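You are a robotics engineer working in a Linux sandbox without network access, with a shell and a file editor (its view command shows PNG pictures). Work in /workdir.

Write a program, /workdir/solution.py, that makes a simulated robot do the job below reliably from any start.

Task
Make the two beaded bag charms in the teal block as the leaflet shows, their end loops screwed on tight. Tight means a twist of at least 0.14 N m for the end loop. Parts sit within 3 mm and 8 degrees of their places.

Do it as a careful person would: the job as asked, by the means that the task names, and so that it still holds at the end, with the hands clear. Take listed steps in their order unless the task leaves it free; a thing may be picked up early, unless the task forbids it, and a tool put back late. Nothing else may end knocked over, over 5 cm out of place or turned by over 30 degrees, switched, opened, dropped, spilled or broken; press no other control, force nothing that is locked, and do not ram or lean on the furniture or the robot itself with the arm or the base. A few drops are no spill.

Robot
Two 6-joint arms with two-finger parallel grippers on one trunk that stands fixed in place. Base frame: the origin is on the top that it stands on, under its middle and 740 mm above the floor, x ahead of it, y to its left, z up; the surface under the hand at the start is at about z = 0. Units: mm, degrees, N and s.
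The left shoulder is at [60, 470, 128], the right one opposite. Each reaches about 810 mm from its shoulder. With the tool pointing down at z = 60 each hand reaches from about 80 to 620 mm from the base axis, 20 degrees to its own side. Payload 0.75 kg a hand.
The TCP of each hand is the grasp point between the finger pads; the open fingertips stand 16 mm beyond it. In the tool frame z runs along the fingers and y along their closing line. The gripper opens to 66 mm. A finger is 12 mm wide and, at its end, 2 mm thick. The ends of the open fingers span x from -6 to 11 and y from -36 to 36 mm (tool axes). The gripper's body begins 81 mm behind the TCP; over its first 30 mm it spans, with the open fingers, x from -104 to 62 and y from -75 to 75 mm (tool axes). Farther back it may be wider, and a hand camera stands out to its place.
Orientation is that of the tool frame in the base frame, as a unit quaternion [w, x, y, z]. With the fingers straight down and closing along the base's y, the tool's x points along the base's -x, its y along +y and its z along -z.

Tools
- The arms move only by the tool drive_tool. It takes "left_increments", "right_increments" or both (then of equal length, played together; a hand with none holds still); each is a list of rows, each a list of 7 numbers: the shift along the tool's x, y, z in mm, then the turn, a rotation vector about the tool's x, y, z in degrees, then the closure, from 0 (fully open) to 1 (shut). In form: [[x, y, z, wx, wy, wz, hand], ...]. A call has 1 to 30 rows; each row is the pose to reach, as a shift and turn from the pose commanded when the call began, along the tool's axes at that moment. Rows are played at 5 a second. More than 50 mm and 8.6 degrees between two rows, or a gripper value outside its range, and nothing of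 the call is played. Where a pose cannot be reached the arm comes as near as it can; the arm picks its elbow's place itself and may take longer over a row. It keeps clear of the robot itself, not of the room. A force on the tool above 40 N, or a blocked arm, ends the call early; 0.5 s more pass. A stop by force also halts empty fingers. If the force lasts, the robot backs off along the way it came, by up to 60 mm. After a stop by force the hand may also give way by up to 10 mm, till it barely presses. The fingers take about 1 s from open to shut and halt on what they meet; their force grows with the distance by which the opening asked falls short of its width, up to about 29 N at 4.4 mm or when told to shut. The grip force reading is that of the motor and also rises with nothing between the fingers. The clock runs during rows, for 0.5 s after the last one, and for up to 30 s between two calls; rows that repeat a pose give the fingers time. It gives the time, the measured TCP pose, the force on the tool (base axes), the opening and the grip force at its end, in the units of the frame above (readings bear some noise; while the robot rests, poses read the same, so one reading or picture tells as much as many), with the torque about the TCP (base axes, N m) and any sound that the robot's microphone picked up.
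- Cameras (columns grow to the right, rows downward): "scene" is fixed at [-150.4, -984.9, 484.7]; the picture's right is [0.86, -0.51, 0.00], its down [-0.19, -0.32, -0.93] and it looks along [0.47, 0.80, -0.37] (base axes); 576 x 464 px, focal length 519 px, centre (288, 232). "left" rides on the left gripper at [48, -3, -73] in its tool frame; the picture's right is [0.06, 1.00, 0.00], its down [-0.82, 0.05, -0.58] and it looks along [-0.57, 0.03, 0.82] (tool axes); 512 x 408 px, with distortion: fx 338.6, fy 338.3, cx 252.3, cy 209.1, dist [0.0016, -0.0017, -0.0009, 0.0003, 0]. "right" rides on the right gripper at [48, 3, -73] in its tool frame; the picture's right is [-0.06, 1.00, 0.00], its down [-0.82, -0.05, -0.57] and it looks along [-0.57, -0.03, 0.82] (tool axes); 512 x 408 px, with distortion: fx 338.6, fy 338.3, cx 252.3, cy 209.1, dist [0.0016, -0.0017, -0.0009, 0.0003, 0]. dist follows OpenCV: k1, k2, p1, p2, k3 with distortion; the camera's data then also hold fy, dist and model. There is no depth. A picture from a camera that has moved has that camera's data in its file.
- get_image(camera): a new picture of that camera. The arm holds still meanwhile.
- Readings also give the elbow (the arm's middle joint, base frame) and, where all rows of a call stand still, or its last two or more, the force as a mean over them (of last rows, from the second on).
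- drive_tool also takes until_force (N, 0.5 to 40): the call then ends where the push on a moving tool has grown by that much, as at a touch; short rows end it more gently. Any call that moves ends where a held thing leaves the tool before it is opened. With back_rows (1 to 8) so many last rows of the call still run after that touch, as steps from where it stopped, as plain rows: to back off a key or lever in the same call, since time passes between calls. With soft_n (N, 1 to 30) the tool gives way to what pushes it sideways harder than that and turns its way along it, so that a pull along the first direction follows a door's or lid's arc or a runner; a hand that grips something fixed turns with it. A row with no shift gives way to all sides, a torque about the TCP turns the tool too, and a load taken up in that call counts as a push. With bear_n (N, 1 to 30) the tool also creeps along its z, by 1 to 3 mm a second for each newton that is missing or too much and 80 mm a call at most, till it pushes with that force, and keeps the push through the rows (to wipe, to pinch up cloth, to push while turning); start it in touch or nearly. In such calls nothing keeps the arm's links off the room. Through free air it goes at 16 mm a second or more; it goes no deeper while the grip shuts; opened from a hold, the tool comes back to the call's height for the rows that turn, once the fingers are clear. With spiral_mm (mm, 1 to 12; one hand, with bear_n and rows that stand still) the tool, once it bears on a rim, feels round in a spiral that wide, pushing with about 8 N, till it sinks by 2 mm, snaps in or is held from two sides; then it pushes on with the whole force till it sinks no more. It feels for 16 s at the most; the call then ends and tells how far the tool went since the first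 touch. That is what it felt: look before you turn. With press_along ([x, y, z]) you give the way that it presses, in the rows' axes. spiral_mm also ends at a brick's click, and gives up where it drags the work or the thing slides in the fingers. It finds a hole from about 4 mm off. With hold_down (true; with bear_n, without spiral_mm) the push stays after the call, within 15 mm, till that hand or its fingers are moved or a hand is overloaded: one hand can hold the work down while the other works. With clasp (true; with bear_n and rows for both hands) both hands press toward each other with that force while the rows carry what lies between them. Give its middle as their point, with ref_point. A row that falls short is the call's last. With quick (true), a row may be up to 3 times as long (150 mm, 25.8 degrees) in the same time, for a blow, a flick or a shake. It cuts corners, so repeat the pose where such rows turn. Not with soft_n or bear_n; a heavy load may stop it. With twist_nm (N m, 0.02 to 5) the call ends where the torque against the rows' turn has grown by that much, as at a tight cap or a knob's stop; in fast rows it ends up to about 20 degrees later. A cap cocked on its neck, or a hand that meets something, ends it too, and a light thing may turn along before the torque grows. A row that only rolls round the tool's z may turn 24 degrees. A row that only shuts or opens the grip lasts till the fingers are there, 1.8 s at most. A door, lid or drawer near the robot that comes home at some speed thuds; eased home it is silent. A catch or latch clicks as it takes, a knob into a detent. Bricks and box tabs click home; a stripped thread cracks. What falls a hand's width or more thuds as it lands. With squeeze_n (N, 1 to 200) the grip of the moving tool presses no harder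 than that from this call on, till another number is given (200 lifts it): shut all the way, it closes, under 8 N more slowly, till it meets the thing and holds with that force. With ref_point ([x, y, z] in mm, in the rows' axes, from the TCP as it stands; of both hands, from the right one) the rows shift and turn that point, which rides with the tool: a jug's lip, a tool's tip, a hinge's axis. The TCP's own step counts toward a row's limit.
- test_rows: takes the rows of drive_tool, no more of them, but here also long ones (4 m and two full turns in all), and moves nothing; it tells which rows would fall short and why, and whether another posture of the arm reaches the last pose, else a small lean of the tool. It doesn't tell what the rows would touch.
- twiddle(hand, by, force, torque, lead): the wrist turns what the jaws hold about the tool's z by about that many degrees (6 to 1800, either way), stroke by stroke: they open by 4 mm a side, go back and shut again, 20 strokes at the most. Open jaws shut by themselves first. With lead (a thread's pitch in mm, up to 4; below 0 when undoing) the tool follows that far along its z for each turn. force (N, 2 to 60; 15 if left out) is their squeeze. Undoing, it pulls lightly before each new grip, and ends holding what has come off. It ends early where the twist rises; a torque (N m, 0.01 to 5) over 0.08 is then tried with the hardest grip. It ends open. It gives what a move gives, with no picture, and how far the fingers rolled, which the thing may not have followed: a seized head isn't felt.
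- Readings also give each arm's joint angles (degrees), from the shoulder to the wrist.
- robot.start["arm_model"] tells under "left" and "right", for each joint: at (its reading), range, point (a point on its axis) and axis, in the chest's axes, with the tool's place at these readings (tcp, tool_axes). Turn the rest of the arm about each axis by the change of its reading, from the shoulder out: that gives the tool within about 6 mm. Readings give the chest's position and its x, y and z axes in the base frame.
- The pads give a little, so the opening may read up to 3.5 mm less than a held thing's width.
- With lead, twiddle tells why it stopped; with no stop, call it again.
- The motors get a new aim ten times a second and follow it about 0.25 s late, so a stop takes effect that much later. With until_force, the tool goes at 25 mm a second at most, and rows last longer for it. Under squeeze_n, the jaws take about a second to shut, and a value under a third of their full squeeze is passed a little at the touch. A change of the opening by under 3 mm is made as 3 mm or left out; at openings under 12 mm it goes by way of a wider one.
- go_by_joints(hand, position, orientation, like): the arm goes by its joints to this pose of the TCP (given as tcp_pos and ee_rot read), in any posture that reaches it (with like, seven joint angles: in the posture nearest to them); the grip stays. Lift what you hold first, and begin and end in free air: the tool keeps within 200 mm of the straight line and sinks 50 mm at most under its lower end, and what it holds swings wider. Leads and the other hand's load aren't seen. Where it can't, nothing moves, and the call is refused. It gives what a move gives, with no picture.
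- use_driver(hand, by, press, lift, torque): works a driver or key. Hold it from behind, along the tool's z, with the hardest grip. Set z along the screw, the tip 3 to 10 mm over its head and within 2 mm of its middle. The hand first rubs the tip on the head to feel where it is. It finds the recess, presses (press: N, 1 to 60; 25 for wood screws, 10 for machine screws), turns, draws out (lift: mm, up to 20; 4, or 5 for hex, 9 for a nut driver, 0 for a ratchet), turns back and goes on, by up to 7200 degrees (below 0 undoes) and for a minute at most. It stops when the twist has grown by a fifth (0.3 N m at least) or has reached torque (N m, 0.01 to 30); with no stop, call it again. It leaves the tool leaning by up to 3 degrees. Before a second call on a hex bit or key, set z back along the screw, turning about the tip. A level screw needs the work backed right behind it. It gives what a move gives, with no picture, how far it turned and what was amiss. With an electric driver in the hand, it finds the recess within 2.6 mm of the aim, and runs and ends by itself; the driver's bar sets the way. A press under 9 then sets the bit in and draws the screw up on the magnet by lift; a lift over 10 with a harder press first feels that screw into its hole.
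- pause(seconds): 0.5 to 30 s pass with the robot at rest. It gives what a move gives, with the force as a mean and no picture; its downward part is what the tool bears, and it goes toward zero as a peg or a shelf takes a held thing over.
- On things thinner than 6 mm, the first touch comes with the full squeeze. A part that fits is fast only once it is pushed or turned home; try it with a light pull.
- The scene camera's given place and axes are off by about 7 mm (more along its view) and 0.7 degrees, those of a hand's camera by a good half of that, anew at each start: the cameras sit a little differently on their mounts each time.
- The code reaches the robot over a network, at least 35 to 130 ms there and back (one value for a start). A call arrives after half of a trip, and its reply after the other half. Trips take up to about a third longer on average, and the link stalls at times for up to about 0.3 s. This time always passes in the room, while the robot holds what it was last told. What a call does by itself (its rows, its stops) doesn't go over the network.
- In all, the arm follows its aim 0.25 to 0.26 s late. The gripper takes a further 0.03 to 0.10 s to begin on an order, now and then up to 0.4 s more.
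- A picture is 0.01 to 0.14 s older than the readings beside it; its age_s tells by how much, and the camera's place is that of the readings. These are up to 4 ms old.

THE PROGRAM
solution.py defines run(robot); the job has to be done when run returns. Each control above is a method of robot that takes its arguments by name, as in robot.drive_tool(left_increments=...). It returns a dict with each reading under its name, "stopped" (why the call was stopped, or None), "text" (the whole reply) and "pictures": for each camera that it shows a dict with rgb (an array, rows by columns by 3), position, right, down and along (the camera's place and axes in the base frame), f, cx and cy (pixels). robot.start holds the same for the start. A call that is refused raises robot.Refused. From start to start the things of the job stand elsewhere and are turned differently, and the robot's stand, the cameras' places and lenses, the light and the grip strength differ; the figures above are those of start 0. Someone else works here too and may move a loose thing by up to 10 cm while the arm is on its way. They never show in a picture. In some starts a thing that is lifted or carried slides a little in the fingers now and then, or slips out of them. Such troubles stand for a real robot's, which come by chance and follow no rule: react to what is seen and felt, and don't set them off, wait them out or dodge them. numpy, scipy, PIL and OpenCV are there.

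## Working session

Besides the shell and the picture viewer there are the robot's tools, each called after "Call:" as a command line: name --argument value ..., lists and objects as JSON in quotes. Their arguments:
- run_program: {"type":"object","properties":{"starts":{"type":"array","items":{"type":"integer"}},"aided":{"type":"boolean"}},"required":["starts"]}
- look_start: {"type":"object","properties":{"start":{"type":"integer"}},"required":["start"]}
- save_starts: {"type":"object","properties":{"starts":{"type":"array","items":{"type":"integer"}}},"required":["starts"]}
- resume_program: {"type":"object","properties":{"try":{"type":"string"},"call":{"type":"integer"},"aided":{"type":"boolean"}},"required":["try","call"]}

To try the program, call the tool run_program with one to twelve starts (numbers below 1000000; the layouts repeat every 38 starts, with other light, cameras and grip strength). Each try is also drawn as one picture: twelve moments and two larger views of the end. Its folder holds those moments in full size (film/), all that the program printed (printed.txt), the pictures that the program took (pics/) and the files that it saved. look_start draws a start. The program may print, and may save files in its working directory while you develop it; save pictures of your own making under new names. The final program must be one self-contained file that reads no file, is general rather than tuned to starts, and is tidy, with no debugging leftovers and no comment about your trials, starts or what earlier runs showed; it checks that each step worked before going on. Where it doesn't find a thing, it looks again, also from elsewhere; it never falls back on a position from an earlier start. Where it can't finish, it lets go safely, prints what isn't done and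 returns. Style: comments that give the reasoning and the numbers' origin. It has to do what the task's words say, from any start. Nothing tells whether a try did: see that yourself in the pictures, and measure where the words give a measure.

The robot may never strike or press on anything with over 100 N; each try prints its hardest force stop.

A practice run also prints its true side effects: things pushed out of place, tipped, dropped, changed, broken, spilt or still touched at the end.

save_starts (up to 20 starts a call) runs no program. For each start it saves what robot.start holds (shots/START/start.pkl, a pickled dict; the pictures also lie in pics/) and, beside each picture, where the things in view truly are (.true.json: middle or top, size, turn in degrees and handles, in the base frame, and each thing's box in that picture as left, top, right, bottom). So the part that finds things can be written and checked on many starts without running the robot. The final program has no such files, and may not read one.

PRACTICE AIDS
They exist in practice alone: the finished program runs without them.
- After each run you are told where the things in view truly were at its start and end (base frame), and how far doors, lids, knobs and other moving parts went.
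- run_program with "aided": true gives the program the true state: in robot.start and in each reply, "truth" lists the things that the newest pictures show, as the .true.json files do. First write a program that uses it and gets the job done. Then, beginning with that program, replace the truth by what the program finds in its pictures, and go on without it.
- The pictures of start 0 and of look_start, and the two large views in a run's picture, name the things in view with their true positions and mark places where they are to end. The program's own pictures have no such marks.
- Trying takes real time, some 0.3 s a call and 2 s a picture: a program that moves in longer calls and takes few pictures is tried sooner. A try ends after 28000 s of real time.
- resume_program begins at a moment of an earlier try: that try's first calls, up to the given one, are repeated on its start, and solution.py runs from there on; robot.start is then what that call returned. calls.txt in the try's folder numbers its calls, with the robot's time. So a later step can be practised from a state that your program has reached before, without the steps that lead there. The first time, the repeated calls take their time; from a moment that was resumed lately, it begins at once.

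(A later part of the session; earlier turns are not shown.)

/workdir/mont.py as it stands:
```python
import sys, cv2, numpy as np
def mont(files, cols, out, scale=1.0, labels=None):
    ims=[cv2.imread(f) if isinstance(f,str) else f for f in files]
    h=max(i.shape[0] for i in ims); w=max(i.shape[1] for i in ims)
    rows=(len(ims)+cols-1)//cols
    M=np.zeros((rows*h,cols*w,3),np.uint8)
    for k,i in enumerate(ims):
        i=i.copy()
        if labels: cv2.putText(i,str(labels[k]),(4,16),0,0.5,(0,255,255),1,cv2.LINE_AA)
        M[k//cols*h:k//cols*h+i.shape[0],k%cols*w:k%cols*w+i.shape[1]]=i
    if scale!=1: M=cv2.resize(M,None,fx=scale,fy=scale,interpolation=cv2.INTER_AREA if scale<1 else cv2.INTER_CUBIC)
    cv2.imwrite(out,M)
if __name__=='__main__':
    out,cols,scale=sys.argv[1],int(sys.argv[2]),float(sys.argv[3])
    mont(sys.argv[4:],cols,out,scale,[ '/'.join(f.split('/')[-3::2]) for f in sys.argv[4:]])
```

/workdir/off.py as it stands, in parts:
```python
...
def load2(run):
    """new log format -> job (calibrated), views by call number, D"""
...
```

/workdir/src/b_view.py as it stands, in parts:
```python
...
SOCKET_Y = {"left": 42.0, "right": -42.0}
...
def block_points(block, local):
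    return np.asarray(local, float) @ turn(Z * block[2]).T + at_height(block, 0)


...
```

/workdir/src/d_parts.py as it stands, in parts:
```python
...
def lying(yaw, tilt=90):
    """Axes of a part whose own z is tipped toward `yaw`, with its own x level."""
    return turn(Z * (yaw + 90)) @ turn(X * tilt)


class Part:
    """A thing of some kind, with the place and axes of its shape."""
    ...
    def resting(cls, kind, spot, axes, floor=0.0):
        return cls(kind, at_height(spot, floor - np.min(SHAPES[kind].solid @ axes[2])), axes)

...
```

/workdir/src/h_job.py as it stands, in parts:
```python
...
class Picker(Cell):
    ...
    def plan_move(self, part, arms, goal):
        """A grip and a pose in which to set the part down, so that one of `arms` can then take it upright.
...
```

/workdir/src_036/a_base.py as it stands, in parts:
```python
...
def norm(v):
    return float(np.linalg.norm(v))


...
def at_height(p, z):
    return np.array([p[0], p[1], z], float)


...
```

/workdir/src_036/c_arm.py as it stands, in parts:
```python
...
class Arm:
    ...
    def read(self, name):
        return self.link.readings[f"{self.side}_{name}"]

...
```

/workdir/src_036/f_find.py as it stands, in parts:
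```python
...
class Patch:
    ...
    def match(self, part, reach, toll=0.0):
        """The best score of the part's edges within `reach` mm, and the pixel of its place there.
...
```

```bash
cd /workdir && cat src/d_parts.py src/e_room.py
```

```text
# --------------------------------------------------------------- the parts

def revolve(profile, count=48):
    """Points on a solid of revolution, from (radius, height) pairs."""
    angles = np.linspace(0, 2 * np.pi, count, endpoint=False)
    return np.array([[r * np.cos(a), r * np.sin(a), z] for r, z in profile for a in angles])


def balls(centres, radius):
    """Obstacles are rows of balls: x, y, z and radius."""
    centres = np.reshape(centres, (-1, 3))
    return np.column_stack([centres, np.broadcast_to(radius, len(centres))])


def ring_of(count):
    angles = np.linspace(0, 2 * np.pi, count, endpoint=False)
    return np.column_stack([np.cos(angles), np.sin(angles), 0 * angles])


def rim(solid, eye, count):
    """Outline of a convex solid seen from `eye`: points on it and outward directions."""
    sight = unit(solid.mean(0) - eye)
    across = unit(np.cross(sight, np.eye(3)[np.argmin(np.abs(sight))]))
    plane = np.array([across, np.cross(sight, across)])
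    depth = (solid - eye) @ sight
    flat = (solid - eye) @ plane.T / depth[:, None]
    hull = cv2.convexHull((1000 * flat).astype(np.float32), returnPoints=False).ravel()
    hull = np.append(hull, hull[0])
    run = np.r_[0, np.cumsum(np.linalg.norm(np.diff(flat[hull], axis=0), axis=1))]

    def along(values, shift):
        at = (np.arange(count) + shift) / count * run[-1] % run[-1]
        return np.column_stack([np.interp(at, run, column) for column in values[hull].T])

    outward = unit(along(flat, 0.4) - along(flat, -0.4))[:, ::-1] * [1, -1]
    return along(solid, 0), outward @ plane


def behind(points, eye, centres, radius):
    """Which points are hidden from `eye` by balls about the centres."""
    rays = unit(points - eye)
    along = rays @ (centres - eye).T
    aside = np.sum((centres - eye) ** 2, 1) - along ** 2
    between = (along > 0) & (along < np.linalg.norm(points - eye, axis=1)[:, None] - 1)
    return np.any(between & (aside < radius ** 2), axis=1)


def near_arc(eye, count):
    """Level directions within 70 degrees of the way to the eye."""
    return np.array([heading(bearing(eye) + angle) for angle in np.linspace(-70, 70, count)])


class Bead:
    """A bead; its own z runs along the hole, from its middle."""
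    HOLE = 3.4                  # the radius at its countersunk mouth
    period, grip_yaws, grip = 1, range(0, 360, 15), np.array([PAD_X, 0, 11.5])
    balls = balls([0, 0, 0], 11)

    def __init__(self, profile):
        self.width, self.height, self.face = 2 * profile[0][0], 2 * profile[-1][1], profile[-1][0]
        self.solid = revolve(profile + [(r, -z) for r, z in profile])

    def edges(self, eye):
        points, outward = rim(self.solid, eye, 48)
        if abs(eye[2]) < 0.35 * norm(eye):
            return points, outward
        hole, arc, face = ring_of(12), near_arc(eye, 7), Z * np.sign(eye[2]) * self.height / 2
        return np.vstack([points, face + hole * self.HOLE, face + arc * self.face]), np.vstack([outward, -hole, arc])


class Bar:
    """A charm bar; its own z runs up the rod, from the middle of the foot, a cube with chamfers."""
    width, height = 20.0, 20.0
    ROD, TIP = 2.0, 89.0
    # The fingers take the top 8 mm of the foot, so that they stay above the block when it is seated.
    period, grip_yaws, grip = 90, range(0, 360, 90), np.array([PAD_X, 0, TIP_Z + 2])
    balls = np.vstack([balls([0, 0, 0], 14), balls(np.linspace(Z * 16, Z * 87, 10), 3)])
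    solid = np.array(list(itertools.product((-10, 10), repeat=3)), float)
    end = revolve([(ROD, TIP - 6), (ROD, TIP - 0.8), (ROD - 0.7, TIP)], 24)

    def rod_edges(self, eye, heights):
        side = unit(np.cross(Z, eye))
        outward = np.repeat([side, -side], len(heights), axis=0)
        end, end_outward = rim(self.end, eye, 20)
        top = end[:, 2] > self.TIP - 2
        return (np.vstack([outward * self.ROD + np.tile(heights, 2)[:, None] * Z, end[top]]),
                np.vstack([outward, end_outward[top]]))

    def edges(self, eye):
        lines = []                                      # each from a point to a point, and its outward side
        for face in (X, Y, -X, -Y):
            across = np.cross(Z, face)
            if eye[2] > 10:
                lines.append((9.3 * (face - across) + 10 * Z, 9.3 * (face + across) + 10 * Z, face + Z))
            if eye @ face > 20:
                corners = [10.1 * (face + side * across) + 8.9 * up * Z
                           for side, up in ((-1, -1), (1, -1), (1, 1), (-1, 1))]
                lines += zip(corners, np.roll(corners, -1, axis=0), face + np.array([-Z, across, Z, -across]))
        points, outward = self.rod_edges(eye, np.arange(14, self.TIP - 2, 6.0))
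        for a, b, side in lines:
            normal = unit(np.cross(b - a, a - eye))
            points = np.vstack([points, np.linspace(a, b, 8)[1:-1]])
            outward = np.vstack([outward, np.tile(normal * np.sign(normal @ side), (6, 1))])
        return points, outward


class Rod(Bar):
    """The end of a standing bar, above any beads: a dull thread 10 mm long, whose flat top may glare."""

    def edges(self, eye):
        points, outward = self.rod_edges(eye, np.arange(self.TIP - 16, self.TIP - 2, 1.5))
        top, arc = ring_of(10), near_arc(eye, 4)
        return (np.vstack([points, top * (self.ROD - 0.8) + Z * self.TIP, arc * self.ROD + Z * (self.TIP - 10)]),
                np.vstack([outward, top, arc]))


class Loop:
    """An end loop; its own z runs from the middle of the barrel to the ring, which lies in x-z."""
    width, height = 16.0, 12.0
    # The barrel sits firmest in the fingers 22.5 degrees off the ring's plane.
    period, grip_yaws, grip = 180, (22.5, -22.5, 157.5, -157.5), np.array([PAD_X, 0, 11.5])
    balls = balls([[0, 0, 0], [0, 0, 16.5]], 10)
    RING_Z, RING, WIRE, CREASE, HOLE = 16.5, 7.4, 1.7, 6.0, 2.8
    solid = revolve([(7.6, -6), (8, -5.5), (8, 6), (3.5, 9)])
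    circle = ring_of(32)[:, [0, 2, 1]]

    def edges(self, eye):
        points, outward = rim(self.solid, eye, 36)
        # From above, the crease between the barrel and its cone shows; from below, the lower rim and the hole.
        level = self.CREASE if eye[2] > 0 else -self.height / 2
        arc = ring_of(24)[ring_of(24) @ eye > 12]
        points = np.vstack([points, arc * self.width / 2 + Z * level])
        outward = np.vstack([outward, unit(np.cross(np.cross(Z, arc), arc * self.width / 2 + Z * level - eye))])
        if eye[2] < -0.35 * norm(eye):
            points = np.vstack([points, ring_of(10) * self.HOLE + Z * level])
            outward = np.vstack([outward, -ring_of(10)])
        wire = Z * self.RING_Z + self.circle * self.RING
        normal = unit(np.cross(np.cross(Y, self.circle), wire - eye))
        free = wire[:, 2] > 11
        points = np.vstack([points, (wire + normal * self.WIRE)[free], (wire - normal * self.WIRE)[free]])
        outward = np.vstack([outward, normal[free], -normal[free]])
        shown = ~(behind(points, eye, wire, self.WIRE - 0.15) | behind(points, eye, np.array([[0, 0, 0.0]]), 7.0))
        return points[shown], outward[shown]


# Half profiles (radius, height above the middle), measured in close pictures.
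ROUND = Bead([(10.8, 0), (10.45, 3), (9.2, 5.5), (7.75, 7.5), (6.65, 9)])
FLAT = Bead([(10.15, 0), (9.9, 2), (9.4, 3.5), (8.5, 4.5)])
LONG = Bead([(8.5, 0), (8.35, 4), (7.8, 7.5), (6.95, 10)])
FACETED = Bead([(10.6, 0), (10.6, 2.7), (6.7, 7.5)])
BAR, LOOP = Bar(), Loop()
SHAPES = {"red": ROUND, "blue": ROUND, "gold": FLAT, "black": FLAT, "white": LONG, "yellow": LONG,
          "pink": FACETED, "green": FACETED, "bar": BAR, "loop": LOOP, "rod": Rod()}


# Their colours as the hand cameras show them: medians over many views and lights.
COLOURS = {"red": (190, 35, 35), "blue": (44, 76, 172), "gold": (195, 152, 70), "black": (50, 46, 42),
           "white": (185, 170, 152), "yellow": (185, 145, 25), "pink": (225, 110, 152), "green": (45, 140, 80),
           "bar": (150, 142, 132), "loop": (155, 148, 138)}
PALE = ("white", "bar", "loop")


def lying(yaw, tilt=90):
    """Axes of a part whose own z is tipped toward `yaw`, with its own x level."""
    return turn(Z * (yaw + 90)) @ turn(X * tilt)


class Part:
    """A thing of some kind, with the place and axes of its shape."""

    def __init__(self, kind, place, axes):
        self.kind, self.shape = kind, SHAPES[kind]
        self.place, self.axes = np.array(place, float), axes

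    @classmethod
    def resting(cls, kind, spot, axes, floor=0.0):
        return cls(kind, at_height(spot, floor - np.min(SHAPES[kind].solid @ axes[2])), axes)

    def settled(self):
        """The part as it rests on the table when it is let go just above it: upright or on its side."""
        axis = self.axes[:, 2]
        level = Z * np.sign(axis[2]) if self.tilt() < 35 else unit(at_height(axis, 0))
        return Part.resting(self.kind, self.place, swing(axis, level) @ self.axes)

    def carried(self, p, R):
        """A part that is given in the axes of a tool with this pose, in the base frame."""
        return Part(self.kind, p + R @ self.place, R @ self.axes)

    def relative(self, p, R):
        return Part(self.kind, R.T @ (self.place - p), R.T @ self.axes)

    def tilt(self):
        """Degrees from upright; a bead is the same either way up."""
        up = abs(self.axes[2, 2]) if isinstance(self.shape, Bead) else self.axes[2, 2]
        return float(np.degrees(np.arccos(np.clip(up, -1, 1))))

    def upright(self):
        return self.tilt() < 12

    def floor(self):
        """The height of what a resting part lies on: the table, or the block."""
        return BLOCK_TOP * (self.place[2] + np.min(self.shape.solid @ self.axes[2]) > BLOCK_TOP / 2)

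    def balls(self):
        return balls(self.place + self.shape.balls[:, :3] @ self.axes.T, self.shape.balls[:, 3])

    def edges(self, view):
        points, outward = self.shape.edges((view.place - self.place) @ self.axes)
        return points @ self.axes.T, outward @ self.axes.T

    def off_colour(self, view):
        """How far the part's colour in the view is from its kind's.

        Glare may whiten all but a quarter of a part; a pale one has to be pale nearly all over.
        """
        outline = rim(self.shape.solid, (view.place - self.place) @ self.axes, 16)[0] @ self.axes.T
        pixels = view.project(self.place + outline * np.array([0.55, 0.7, 0.82])[:, None, None])
        ratios = np.log((sample(view.rgb, pixels)[view.shows(pixels)] + 15) / (np.array(COLOURS[self.kind]) + 15))
        if not len(ratios):
            return 0.0
        brightness = ratios.mean(1, keepdims=True)
        return np.percentile(np.linalg.norm(ratios - 0.8 * brightness, axis=1), 65 if self.kind in PALE else 25)

    def fit(self, view, reaches, spread, frame=np.eye(3)):
        """Move the part until its edges lie on the picture's.

        `spread` tells how far it may shift (mm) and turn (degrees) along the axes
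        of `frame`. Gives the share of the edges that found their match.
        """
        place, axes, x = self.place, self.axes, np.zeros(6)
        for reach in reaches:
            self.place, self.axes = place + frame @ x[:3], turn(frame @ x[3:]) @ axes
            points, outward = self.edges(view)
            pixels = view.project(self.place + points)
            normals = unit(view.project(self.place + points + 0.2 * outward) - pixels)
            seen = view.shows(pixels, 1)
            offsets = np.arange(-reach - 1.5, reach + 1.6, 0.5)
            colours = view.profiles(pixels, normals, offsets)
            step = np.linalg.norm(colours[:, 4:] - colours[:, :-4], axis=2) / (colours[:, 2:-2].mean(2) + 40)
            shift, strength = peak(step * np.exp(-0.25 * (offsets[2:-2] / reach) ** 2), offsets[2:-2])
            good = seen & (strength > 0.06)
            if good.sum() < 8:
                return 0.0
            edges, own = (pixels + shift[:, None] * normals)[good], points[good] @ self.axes

            def residuals(x):
                moved = place + frame @ x[:3] + own @ (turn(frame @ x[3:]) @ axes).T
                return np.sum((view.project(moved) - edges) * normals[good], 1)

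            x, _ = robust_fit(residuals, x, lambda x: x / np.array(spread), max(0.5, reach / 5), rounds=3)
        self.place, self.axes = place + frame @ x[:3], turn(frame @ x[3:]) @ axes
        return float(np.sum(np.abs(residuals(x)) < 1.0) / max(seen.sum(), 0.5 * len(seen)))


# ------------------------------------------------------------ keeping clear

# Boxes round the hand (low and high corners, tool axes), traced in scene pictures:
# the fingers' rail, the camera, the housing opposite it, and the motor with the wrist.
BODY = np.array([[[-36, -75, -100], [26, 75, -75]], [[38, -16, -96], [63, 16, -69]],
                 [[-108, -23, -137], [-60, 23, -92]], [[-60, -32, -230], [40, 32, -96]]], float)
# The same for a finger, slice by slice, and its carriage; y counts from the pad.
SLICES = np.array([[[-5, 0, 6], [12, 6, 16]], [[-7, 0, -9], [16, 12, 6]], [[-12, 0, -27], [21, 18, -9]],
                   [[-20, 0, -45], [27, 26, -27]], [[-30, 0, -75], [30, 42, -45]]], float)
CORNERS = np.array([corner for box in BODY for corner in itertools.product(*box.T)])
FOREARM_RADIUS = 35.0


def gaps(obstacles, points):
    """Distance from each point to the nearest obstacle."""
    return np.array([np.min(np.linalg.norm(obstacles[:, :3] - p, axis=1) - obstacles[:, 3]) for p in points])


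def above(obstacles, floor):
    """The obstacles that matter for work on a surface at this height."""
    return obstacles[obstacles[:, 2] > floor - 5]


def robot_balls():
    """The trunk with its pole, which leans back, and each arm's plate and turret."""
    found = [balls(ring_of(20) * (radius - 12) + Z * z, 13)
             for radius, z in ((50, 12), (50, 32), (45, 50), (31, 70), (31, 88))]
    found.append(balls(np.linspace([0, 0, 90], [-110, 0, 450], 24), 24))
    for shoulder in SHOULDER.values():
        found.append(balls(at_height(shoulder, 5) + ring_of(24) * 88, 18))
        found.append(balls([at_height(shoulder, z) for z in (30, 60, 100)], [76, 76, 66]))
    return np.vstack(found)


def wall_ball(block):
    """The wall as one huge ball: the block is screwed down 400 mm in front of it.

    A block that is not yet found is taken to be as near as the trunk lets it be.
    """
    return balls([(95 if block is None else block[0]) + 395 + 1e5, 0, 300], 1e5)


def block_balls(block):
    """The block and the screwed-down tab at each of its ends."""
    body = [[x, y, 13] for x in (-24, 0, 24) for y in np.linspace(-64, 64, 13)]
    tabs = [[0, y, -3] for y in (-88, 88)]
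    return np.vstack([balls(block_points(block, body), 13), balls(block_points(block, tabs), 14)])


def clearance(side, q, width, obstacles):
    """Least gap in mm between the obstacles or the table and the hand or forearm."""
    p, R, places, _ = forward(side, q)
    finger = SLICES + Y * width / 2
    boxes = np.concatenate([BODY, finger, finger * [1, -1, 1]])
    local = (obstacles[:, :3] - p) @ R
    near = np.linalg.norm(local + Z * 100, axis=1) < obstacles[:, 3] + 200
    outside = np.abs(local[near, None] - boxes.mean(1)) - np.ptp(boxes, axis=1) / 2
    hand = np.linalg.norm(np.maximum(outside, 0), axis=2) + np.minimum(outside.max(2), 0) - obstacles[near, 3:]
    elbow, forearm = places[2], places[4] - places[2]
    share = np.clip((obstacles[:, :3] - elbow) @ forearm / (forearm @ forearm), 0, 1)
    arm = np.linalg.norm(obstacles[:, :3] - elbow - share[:, None] * forearm, axis=1) - obstacles[:, 3]
    return min(hand.min(initial=99), arm.min() - FOREARM_RADIUS, p[2] + (CORNERS @ R[2]).min())
```

```bash
cd /workdir && ls runs | tail -70 | tr '\n' ' '; echo; grep -h " rod " runs/03*/notes.txt | head -5; cat z12.py; cat off.py; cat dev.py | head -80
```

```text
025_start3 025_start4 025_start5 025_start6 025_start7 025_start8 025_start9 026_start1 026_start10 026_start4 026_start6 027_start10 027_start3 028_start3 029_start13 029_start14 029_start15 029_start16 029_start17 029_start18 030_start19 030_start20 030_start21 030_start22 030_start23 030_start24 031_start20 031_start25 031_start26 031_start27 031_start28 031_start29 032_start20 032_start30 032_start31 032_start32 032_start33 032_start34 033_start102 033_start103 033_start104 033_start35 033_start36 033_start37 034_start103 035_start0 035_start2 035_start3 035_start5 035_start7 035_start8 036_start0 036_start11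 036_start2 036_start3 036_start7 036_start9 037_start228 037_start230 037_start231 037_start233 037_start235 037_start236 038_start229 038_start232 038_start234 038_start237 038_start239 038_start240 039_start229 
131 271 rod [-0.2 -0.5  0. ] 7.9 0.88
151 298 rod [0.9 0.2 0. ] 9.0 0.98
172 324 rod [ 1.6 -0.1  0. ] 10.9 0.98
209 367 rod [0.6 0.4 0. ] 7.6 0.91
229 389 rod [ 1.9 -0.2 -0. ] 9.3 1.0
from off import *
import off
job,V,D=load2('039_start229'); S=[s for c,s in sorted(D['states'].items())][2]
job.fixed=S['fixed']; job.loose=[Part(*p) for p in S['loose'] if p[0]!='red']; job.stacks={n:[Part(*p) for p in s] for n,s in S['stacks'].items()}
ims=[]
def kp(tag,v,part):
    im=crop(v,Part('red',part.place+Z*80*(part.kind=='rod'),np.eye(3)),25,400,draw=False); c=v.project(part.place+Z*80*(part.kind=='rod')); k=200/(25*v.scale(part.place+Z*80*(part.kind=='rod')))
    for u in (v.project(part.place+part.edges(v)[0])-c)*k+200: cv2.circle(im,(int(u[0]*4),int(u[1]*4)),5,(0,255,0),-1,cv2.LINE_AA,2)
    ims.append(im)
off.keep=kp
v1,v2=[from_pic(job,f'runs/038_start229/pics/{n}_left.png') for n in ('131','135')]
for v in (v1,v2): v.width=20.5; v.mask_fingers()
arm=v1.arm
seen=Part('red',[3.6,0,11],v1.tool[1].T).carried(*v1.tool); seen.place[2]=9; print(seen.fit(v1,(12,8,5,3,2),(3,.3,.15,.3,.5,5),turn(Z*bearing(-v1.tool[1][:,0])))); kp('',v1,seen)
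arm.held=seen.relative(*v1.tool); print(arm.held.place); arm.holding=lambda:True
job.check_held(arm,v2); print(job.find_tip(v2,'left'),job.socket('left',TIP_HEIGHT))
mont(ims,4,'tmp/k.png')
for tilt,yaws in ((30,range(0,360,40)),(90,range(0,180,20))):
  for yaw in yaws:
    part=Part.resting('red',[329.6,19.9,0],lying(yaw,tilt),24); job.loose.append(part)
    try: g,rest=job.plan_move(part,job.arms[:1],at_height(job.block,24)); print(tilt,yaw,g.lean,g.margins,round(g.cost),end='; '); job.loose.remove(part)
    except Trouble as e: print(tilt,yaw,'NO',end='; ')
import glob,pickle,time,json,sys
for f in sorted(glob.glob('/workdir/src/[a-y]*.py')): exec(open(f).read())
np.set_printoptions(precision=2,suppress=True,linewidth=170)
from mont import mont
def load(run,start=0):
    D=pickle.load(open(f'runs/{run}/log.pkl','rb'))
    class Rb: pass
    Rb.start=D.get('start') or pickle.load(open(f'shots/{start}/start.pkl','rb'))
    link=Link(Rb); arms={s:Arm(link,s) for s in('left','right')}
    for a,(o,m) in zip(arms.values(),D['cal']): a.offsets,a.mount=o,m
    V=[]
    for i,(n,k,r) in enumerate(D['log']):
        if 'left_tcp_pos' in r: link.readings=r
        if n=='get_image' and k['camera']!='scene':
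            a=arms[k['camera']]; v=View(r['pictures'][a.side],a.joints()); a.locate(v); v.side=a.side; v.arm=a; v.width=a.read('width'); v.mask_fingers(); v.r=link.readings; v.truth=r.get('truth'); v.i=i; v.poses={s:b.pose() for s,b in arms.items()}; V.append(v)
    return D,arms,V
def bgr(v): return np.clip(v.rgb[...,::-1],0,255).astype(np.uint8).copy()
def ortho(v,o,a,b,ra,rb,k,grid=20,gamma=1):
    g=np.meshgrid(np.arange(*ra,1/k),np.arange(*rb,1/k)); P=o+g[0][...,None]*a+g[1][...,None]*b
    im=(255*(np.clip(sample(v.rgb,v.project(P))[...,::-1],0,255)/255)**gamma).astype(np.uint8).copy()
    for t in range(ra[0],ra[1],grid): x=int((t-ra[0])*k); cv2.line(im,(x,0),(x,12 if grid<10 else 9999),(0,255,0),1); cv2.putText(im,str(t),(x+2,22),0,0.4,(0,0,255))
    for t in range(rb[0],rb[1],grid): y=int((t-rb[0])*k); cv2.line(im,(0,y),(12 if grid<10 else 9999,y),(0,255,0),1); cv2.putText(im,str(t),(14,y+4),0,0.4,(0,0,255))
    return im
def crop(v,part,half=22,size=300,draw=True):
    c=v.project(part.place); k=size/2/(half*v.scale(part.place))
    M=np.array([[k,0,size/2-k*c[0]],[0,k,size/2-k*c[1]]]); im=cv2.warpAffine(bgr(v),M,(size,size),flags=cv2.INTER_CUBIC)
    if draw:
        for u in (v.project(part.place+part.edges(v)[0])-c)*k+size/2: cv2.circle(im,(int(u[0]*4),int(u[1]*4)),5,(0,255,0) if part.kind!='green' else (0,0,255),-1,cv2.LINE_AA,2)
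    return im
def loadcal(s):
    D,arms,V=load(f'015_start{s}'); A=list(arms.values()); E,b,T=pickle.load(open('tmp/cal15.pkl','rb'))[s]
    for a,e in zip(A,E): a.correct(e); a.fingertips=see_fingertips([v for v in V if v.arm is a])
    for v in V: v.arm.locate(v); v.mask_fingers()
    return A,V,b,T
def load2(run):
    """new log format -> job (calibrated), views by call number, D"""
    D=pickle.load(open(f'runs/{run}/log.pkl','rb'))
    class Rb: pass
    Rb.start=D['start']; job=Job(Rb); job.block=D['block']
    for a,e in zip(job.arms,D['errors']): a.correct(e); a.lens.mask_fingers()
    V={}
    for d in D['views']:
        pic=dict(d['picture']); pic['rgb']=cv2.imdecode(pic['rgb'],1)
        a=job.arms[d['side']=='right']; v=View(pic,d['q']); v.arm=a; v.width=d['width']; a.locate(v); v.mask_fingers(); v.truth=d['truth']; v.call=d['call']; V[d['call']]=v
    return job,V,D
def note(*a): print(*a)
def keep(*a): pass
def from_pic(job,f):
    """a view from a saved picture of a final-build run, with the job's calibration"""
    pic=json.load(open(f[:-3]+'json')); pic['rgb']=cv2.imread(f)[...,::-1].copy(); a=job.arms['right' in f.split('/')[-1]]
    v=View(pic); R=v.axes@a.given_mount[1].T; p=v.place-R@a.given_mount[0]
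    v.q=inverse(a.side,p,R); v.arm=a; v.width=66; a.locate(v); v.mask_fingers(); return v

# ---- dev helpers
import pickle, time, traceback, os
np.set_printoptions(precision=1, suppress=True, linewidth=200)
CALLS=[0]; KEPT=[]; NOTES=[]; JOB=[]; RAW={}; STATES={}; TRACE=[]
RESUME=None
_call=Link.call
def _logged(self,name,**a):
    r=_call(self,name,**a); CALLS[0]+=1
    if name=='get_image': RAW['last']=(r['pictures'][a['camera']],r.get('truth'),CALLS[0])
    else: TRACE.append((CALLS[0],name,{k:v for k,v in r.items() if k not in('pictures','text')},[(x.aim) for x in JOB[0].arms],[_p(x.held) for x in JOB[0].arms]))
    if 'sound' in r.get('text',''): note('SOUND',[l for l in r['text'].split('\n') if 'sound' in l])
    return r
Link.call=_logged
_look=Arm.look
def _look2(self):
    v=_look(self); v.raw=RAW['last']; RAW.setdefault('all',[]).append(v); return v
Arm.look=_look2
def note(*a):
    t=JOB[0].link.readings['t'] if JOB else 0
    NOTES.append(' '.join(map(str,(CALLS[0],'%.0f'%t)+a))); open('notes.txt','a').write(NOTES[-1]+'\n')
def keep(tag,view,part): KEPT.append((tag,view.raw[2],part.kind,part.place.copy(),part.axes.copy()))
def _p(p): return p and (p.kind,p.place.copy(),p.axes.copy())
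def state(job):
    return dict(block=job.block,fixed=job.fixed,loose=[_p(p) for p in job.loose],stacks={n:[_p(p) for p in s] for n,s in job.stacks.items()},
      active=job.active and job.active.side,arms=[dict(errors=a.errors,aim=a.aim,closure=a.closure,held=_p(a.held),fingertips=a.fingertips,open_width=a.open_width,given_mount=a.given_mount) for a in job.arms])
def restore(job,S):
    job.block,job.fixed=S['block'],S['fixed']; job.loose=[Part(*p) for p in S['loose']]; job.stacks={n:[Part(*p) for p in s] for n,s in S['stacks'].items()}
    job.active=S['active'] and job.arms[S['active']=='right']
    for a,d in zip(job.arms,S['arms']):
        a.__dict__.update({k:v for k,v in d.items() if k!='lag'}); a.held=d['held'] and Part(*d['held']); a.correct(a.errors); a.lens.width=a.open_width; a.lens.mask_fingers()
_put=Job.put
LAYER={'left':0,'right':0}
def _put2(self,name):
    LAYER[name]+=1
    if len(self.stacks[name])>=LAYER[name] and RESUME and 'experiment' not in globals(): return
    STATES[CALLS[0]]=state(self); note('== PUT',self.next_part(name).kind,name); _put(self,name)
Job.put=_put2
def save(job):
    views=[dict(picture=v.raw[0],truth=v.raw[1],call=v.raw[2],q=v.q,side=v.arm.side,width=v.width) for v in RAW.get('all',[])]
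    for v in views: v['picture']=dict(v['picture']); v['picture']['rgb']=cv2.imencode('.jpg',v['picture']['rgb'],[cv2.IMWRITE_JPEG_QUALITY,97,cv2.IMWRITE_JPEG_SAMPLING_FACTOR,cv2.IMWRITE_JPEG_SAMPLING_FACTOR_444])[1]
    pickle.dump(dict(views=views,kept=KEPT,errors=[a.errors for a in job.arms],block=job.block,start=RAW.get('start') or job.link.robot.start,states=STATES,trace=TRACE,end=state(job)),open('log.pkl','wb'))
class _Rb:
    def __init__(s,robot,start): s._r=robot; s.start=start; s.Refused=robot.Refused
    def __getattr__(s,n): return getattr(s._r,n)
def run(robot):
    if RESUME:
        D=pickle.load(open(f'/workdir/runs/{RESUME[0]}/log.pkl','rb')); RAW['start']=D['start']
        job=Job(_Rb(robot,D['start'])); job.link.readings=robot.start; restore(job,D['states'][RESUME[1]]); CALLS[0]=RESUME[1]
        job.survey=lambda:None; job.take_stock=lambda k:None
    else: job=Job(robot)
    JOB.append(job)
    try: globals().get("experiment",Job.make_charms)(job); print('done',CALLS[0])
    except Exception as e: note(traceback.format_exc()); print('FAILED',repr(e))
    finally:
        print('troubles:',[n for n in NOTES if 'TROUBLE' in n]); save(job)
```

```bash
cd /workdir && cat > z13.py <<'E'
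import glob,re,numpy as np
rows=[]
for f in sorted(glob.glob('runs/03[0-9]*/notes.txt')+glob.glob('runs/029*/notes.txt')):
    L=open(f).read().split('\n'); put=''
    for i,l in enumerate(L):
        if '== PUT' in l: put=l.split('PUT')[1]
        m=re.match(r'(\d+) \d+ rod \[(.*)\] (\S+) (\S+)',l)
        if m:
            d=np.array(m[2].split(),float); s,ma=float(m[3]),float(m[4])
            rows.append((f.split('/')[1],int(m[1]),put,d,s,ma))
S=np.array([[r[4],r[5],np.linalg.norm(r[3])] for r in rows])
print(len(S)); print(np.percentile(S,[0,1,2,5,25,50,75,95,99,100],axis=0).round(2))
for r in rows:
    if r[4]<4.5 or r[5]<0.78 or np.linalg.norm(r[3])>3.3: print(*r)
E
python3 z13.py
```

```text
452
[[-8.    0.    0.  ]
 [-7.85  0.    0.1 ]
 [-7.7   0.    0.1 ]
 [-7.3   0.    0.2 ]
 [ 5.6   0.79  0.41]
 [ 7.8   0.88  0.71]
 [ 9.7   0.95  1.08]
 [12.09  1.   11.25]
 [13.2   1.   14.06]
 [14.2   1.   17.82]]
029_start13 300  yellow right [ 0.4 -0.6  0. ] 8.5 0.77
029_start13 479  loop right [ 0.3 -0.5  0. ] 10.5 0.73
029_start14 184  black right [ 0.   1.1 -0. ] 2.6 0.91
029_start14 503  loop right [ 0.4 -0.1  0. ] 11.7 0.7
029_start15 160  black right [ 1.2 -1.3  0. ] 11.2 0.74
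029_start16 382  loop left [ 1.8 -0.9  0. ] 5.9 0.72
029_start17 279  black left [ 0.6 -0.8 -0. ] 4.2 0.74
029_start17 569  loop right [ 1.  -0.4  0. ] 9.0 0.75
029_start18 520  loop right [ 1.  -0.1  0. ] 11.7 0.73
030_start19 553  loop right [-0.1  0.7  0. ] 11.0 0.75
030_start21 159  gold left [ 1.1 -0.   0. ] 3.5 0.79
030_start21 179  black right [ 0.3  0.4 -0. ] 4.3 0.88
030_start21 275  black left [-0.2  0.2 -0. ] 6.1 0.77
030_start21 568  loop right [0.1 0.3 0. ] 11.7 0.74
030_start22 384  loop left [ 1.2 -1.   0. ] 6.5 0.67
030_start22 526  loop right [ 0.7 -0.6  0. ] 11.5 0.77
030_start23 281  pink left [ 1.  -0.2 -0. ] 13.9 0.74
030_start24 481  loop right [ 0.2  0.4 -0. ] 10.2 0.72
031_start26 489  loop right [ 0.2 -0.5  0. ] 10.8 0.72
031_start27 420  loop left [-0.1  0.5  0. ] 8.5 0.77
031_start27 561  loop right [0.8 0.4 0. ] 10.4 0.77
031_start28 397  loop left [ 1.2 -0.3  0. ] 8.5 0.77
031_start28 539  loop right [ 0.5 -0.1  0. ] 11.1 0.75
031_start29 93  red left [ 0.6 -0.1  0. ] 9.7 0.77
032_start20 179  black right [ 0.2 -0.4  0. ] 7.0 0.77
032_start20 300  yellow right [0.3 0.4 0. ] 9.0 0.77
032_start30 429  loop left [ 1.3 -0.8  0. ] 4.9 0.74
032_start31 544  loop right [ 1.2 -0.1  0. ] 10.7 0.72
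032_start32 337  yellow right [0.2 0.8 0. ] 8.0 0.72
032_start32 403  loop left [-0.6 -0.7  0. ] 8.7 0.77
032_start34 260  black left [ 0.7 -0.6  0. ] 6.0 0.77
033_start102 535  loop right [ 0.6 -0.1  0. ] 11.5 0.77
033_start104 402  loop left [ 1.9 -0.8  0. ] 6.6 0.74
033_start35 274  black left [-0.2  0.1  0. ] 12.0 0.77
033_start36 137  gold left [0.4 0.3 0. ] 9.1 0.74
033_start37 205  black right [0.5 0.2 0. ] 7.3 0.7
033_start37 453  loop left [-0.5 -0.6 -0. ] 6.5 0.74
033_start37 585  loop right [0.4 0.4 0. ] 10.7 0.73
034_start103 639  loop right [0.1 0.7 0. ] 11.2 0.73
035_start0 186  green right [-0.   0.6 -0. ] -6.9 0.0
035_start0 186  green right [  0.1 -11.2   0. ] 0.1 0.81
035_start0 188  green right [ 0.2 -0.2  0. ] -7.3 0.0
035_start0 188  green right [  0.5 -11.   -0. ] 2.4 0.93
035_start0 190  green right [0.2 0.2 0. ] -6.7 0.0
035_start0 190  green right [  1.6 -10.7  -0. ] 4.6 0.98
035_start0 198  green right [-0.4 -0.   0. ] -7.0 0.0
035_start0 198  green right [  0.1 -11.3  -0. ] 0.9 0.81
035_start0 200  green right [0.4 0.  0. ] -6.9 0.0
035_start0 200  green right [  0.8 -10.9  -0. ] 3.8 0.98
035_start0 209  green right [ 0.6  0.  -0. ] -7.2 0.0
035_start0 209  green right [15.7 -7.5 -0.1] -2.5 0.51
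035_start0 211  green right [-0.2 -0.6 -0. ] -7.4 0.0
035_start0 211  green right [  5.9 -12.6  -0. ] 1.9 0.98
035_start0 213  green right [ 0.2 -0.2 -0. ] -7.1 0.0
035_start0 213  green right [  6.5 -12.1  -0. ] 4.4 1.0
035_start0 224  green right [-0.2 -0.  -0. ] -7.0 0.0
035_start0 224  green right [  5.3 -13.    0. ] 0.4 0.95
035_start0 226  green right [ 0.4 -0.2 -0. ] -7.2 0.0
035_start0 226  green right [  5.3 -12.7  -0. ] 1.6 0.91
035_start0 228  green right [-0.1 -1.2 -0. ] -7.5 0.0
035_start0 228  green right [  6.  -12.6  -0. ] 1.0 0.98
035_start0 268  green right [ 1.6 -0.9 -0. ] -1.8 0.72
035_start0 268  green right [ 2.2 -0.9 -0. ] -0.6 0.72
035_start0 270  green right [-0.6 -1.1  0. ] -1.4 0.84
035_start0 270  green right [-13.   -4.9   0. ] 1.6 0.77
035_start0 272  green right [-0.7 -0.1 -0. ] -0.6 0.53
035_start0 272  green right [-17.1  -5.   -0. ] 4.8 0.93
035_start3 173  green right [-0.4  0.2  0. ] -7.4 0.0
035_start3 173  green right [ -4.6 -13.3  -0. ] 2.7 0.88
035_start3 232  green right [-0.3  0.8  0. ] -8.0 0.0
035_start3 232  green right [ -6.9 -11.8  -0. ] -2.8 0.33
035_start3 234  green right [-0.2  0.8 -0. ] -7.7 0.0
035_start3 234  green right [ 6.3 -4.2  0. ] -2.9 0.28
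035_start3 236  green right [-1.6 -0.1 -0. ] -7.7 0.0
035_start3 236  green right [4.7 3.4 0. ] -2.1 0.33
035_start3 254  green right [-0.   0.2  0. ] -7.4 0.0
035_start3 254  green right [ 7.5 -2.4  0. ] -2.6 0.47
035_start3 256  green right [ 1.  -0.3  0. ] -7.0 0.0
035_start3 256  green right [ 6.  -3.2  0. ] -3.0 0.44
035_start3 258  green right [ 0.2 -0.4 -0. ] -6.4 0.0
035_start3 258  green right [ 4.4 -3.7  0. ] -2.8 0.52
035_start3 276  green right [ 0.2 -0.6 -0. ] -7.9 0.0
035_start3 276  green right [ -9.  -11.5  -0.1] -2.4 0.37
035_start3 278  green right [-0.7 -0.8 -0. ] -7.7 0.0
035_start3 278  green right [ 5.5 -4.4  0. ] -2.5 0.26
035_start3 280  green right [-2.   0.5 -0. ] -7.9 0.0
035_start3 280  green right [ 3.8 -4.1  0. ] -2.0 0.32
035_start3 298  green right [-0.4 -0.6 -0. ] -7.9 0.0
035_start3 298  green right [ -7.3 -11.2  -0. ] -2.7 0.37
035_start3 300  green right [-0.4  0.2 -0. ] -7.6 0.0
035_start3 300  green right [ 6.  -3.9  0. ] -2.2 0.28
035_start3 302  green right [-1.7 -0.7 -0. ] -8.0 0.0
035_start3 302  green right [ 4.1 -4.6 -0. ] -2.3 0.34
035_start3 320  green right [-0.8  0.6 -0. ] -7.8 0.0
035_start3 320  green right [7.4 4.1 0. ] -2.7 0.47
035_start3 322  green right [-0.8  0.4 -0. ] -7.7 0.0
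035_start3 322  green right [ 5.4 -3.7  0. ] -2.4 0.28
035_start3 324  green right [-1.9 -0.1 -0. ] -7.7 0.0
035_start3 324  green right [ 3.7 -4.4  0. ] -1.9 0.32
035_start3 342  green right [-1.2 -0.5 -0. ] -6.7 0.0
035_start3 342  green right [-10.   12.2   0. ] -3.4 0.37
035_start3 344  green right [-0.6 -0.  -0. ] -7.4 0.0
035_start3 344  green right [12.3  4.5  0. ] -3.0 0.45
035_start3 346  green right [ 0.4 -0.4 -0. ] -6.4 0.0
035_start3 346  green right [ 4.9 -3.4 -0. ] -2.9 0.52
035_start5 196  green right [ 0.  -0.4 -0. ] -7.3 0.0
035_start5 196  green right [ -2.9 -11.1  -0. ] 3.3 0.91
035_start5 207  green right [0.2 0.4 0. ] -7.4 0.0
035_start5 207  green right [ -2.9 -11.   -0. ] 2.1 0.79
035_start5 209  green right [ 0.2 -0.2  0. ] -7.2 0.0
035_start5 209  green right [ -2.5 -10.7   0. ] 2.5 0.95
035_start5 220  green right [-0.2 -0.  -0. ] -7.3 0.0
035_start5 220  green right [ -3.1 -11.   -0. ] 3.8 0.79
035_start8 189  green right [0.2 0.2 0. ] -7.5 0.0
035_start8 189  green right [  2.3 -12.1   0. ] 1.7 0.77
035_start8 191  green right [ 0.  -0.2 -0. ] -7.3 0.0
035_start8 191  green right [  3.2 -12.1  -0. ] 3.1 0.93
035_start8 199  green right [-0.4  0.2 -0. ] -7.3 0.0
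035_start8 199  green right [  2.2 -12.2  -0. ] 0.8 0.91
035_start8 201  green right [-0.   0.4 -0. ] -7.8 0.0
035_start8 201  green right [  2.5 -12.1   0. ] 2.4 0.91
035_start8 203  green right [ 0.2 -0.2  0. ] -7.4 0.0
035_start8 203  green right [  3.4 -12.2   0. ] 3.8 0.88
039_start229 446  loop left [-0.1 -0.1  0. ] 8.2 0.74
039_start229 569  loop right [ 0.3 -0.6 -0. ] 9.9 0.73
```

```bash
cd /workdir && cat > z14.py <<'E'
from off import *
import off
off.note=lambda *a:None
job,V,D=load2('039_start229'); SS=[s for c,s in sorted(D['states'].items())]
rng=np.random.default_rng(0)
for k in (2,8):
  S=SS[k]
  job.fixed=S['fixed']; base=[Part(*p) for p in S['loose'] if p[0]!='red']; job.stacks={n:[Part(*p) for p in s] for n,s in S['stacks'].items()}
  n=ok=0; out=[]
  t=time.time()
  while n<30:
    xy=rng.uniform([-30,-70],[30,70]); p=block_points(job.block,[*xy,24])
    if min(abs(xy-[0,y]).max() for y in SOCKET_Y.values())<20: continue
    n+=1
    part=Part.resting('red',p,lying(rng.uniform(0,180),90),24); job.loose=base+[part]
    try: g,rest=job.plan_move(part,job.arms[:1],at_height(job.block,24)); out.append(str(g.margins[0]))
    except Trouble as e: out.append('NO%s'%xy.round())
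  print(k,out,time.time()-t)
E
python3 z14.py; cat x3.py; grep -n "SOCKET_Y\s*=\|BLOCK_TOP\s*=\|BLOCK_" src/b_view.py src/a_base.py src/c_arm.py | head
```

```text
2 ['7', '7', '17', '17', 'NO[22.  6.]', '5', '17', '5', '17', 'NO[13.  4.]', 'NO[ 26. -20.]', '17', '17', '7', '17', '7', '17', 'NO[-4. 17.]', '7', 'NO[-0.  4.]', '17', '17', '17', '7', '17', '17', '17', 'NO[-29.  36.]', '17', 'NO[-26. -22.]'] 12.604458093643188
8 ['5', 'NO[-13.  12.]', 'NO[19.  8.]', '17', '5', '17', 'NO[-27.  45.]', '7', '7', '5', '5', '7', 'NO[23.  1.]', '17', 'NO[23. 44.]', '5', '17', '17', 'NO[ 4. 11.]', '5', '17', '7', 'NO[ 5. 14.]', '5', '5', '17', 'NO[22. 19.]', 'NO[-20.  24.]', '7', '7'] 5.954515218734741

# fault injection
FAULTS={('gold','left'):'side',('black','right'):'onblock',('white','left'):'entered',('blue','right'):'table',('black','left'):'tip',('loop','left'):'caught',('loop','right'):'miss',('pink','left'):'side',('yellow','right'):'table'}
def _drop(arm):
    arm.set_opening(45); arm.set_opening(0); note('FAULT dropped',arm.pose()[0])
_over=Job.over_tip
def _over2(self,arm,name,R,miss):
    f=FAULTS.pop((arm.held.kind,name),None)
    if f=='side':
        self.travel(arm,self.socket(name,150)+np.array([12,-np.sign(SOCKET_Y[name])*20,0]),R); _drop(arm)
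    if f=='table':
        p=arm.pose()[0]; self.travel(arm,at_height(p,110),arm.pose()[1]); _drop(arm)
    if f=='onblock':
        p=block_points(self.block,[18,0,BLOCK_TOP+22]); Rb=facing(self.block[2]+90); self.travel(arm,at_height(p,170),Rb); arm.line(p,Rb); _drop(arm); arm.line(at_height(p,170),Rb)
    if f=='miss':
        FAULTS[arm.held.kind,name]='side'; return _over(self,arm,name,R,(0,4.5))
    p,R=_over(self,arm,name,R,miss)
    if f=='tip': _drop(arm); self.check_held(arm)
    if f=='entered': arm.lower(p-Z*8,R,3); _drop(arm); self.check_held(arm)
    if f=='caught': p=p-Z*3.5
    return p,R
Job.over_tip=_over2
src/b_view.py:97:BLOCK_HALF = np.array([35.0, 75.0])
src/b_view.py:98:BLOCK_TOP = 24.0
src/b_view.py:100:SOCKET_Y = {"left": 42.0, "right": -42.0}
src/b_view.py:110:            points.append(at_height(centre, BLOCK_TOP) + normal * half[axis] + np.eye(3)[1 - axis] * t)
src/b_view.py:128:        middle, size, angle = cv2.minAreaRect(view.on_level(pixels, BLOCK_TOP)[:, :2].astype(np.float32))
src/b_view.py:129:        if view.shows(pixels, 6).all() and np.all(np.abs(np.sort(size) / (2 * BLOCK_HALF) - 1) < 0.22):
src/b_view.py:145:    outlines = [rectangle((0, 0), BLOCK_HALF, 3.0)]
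```

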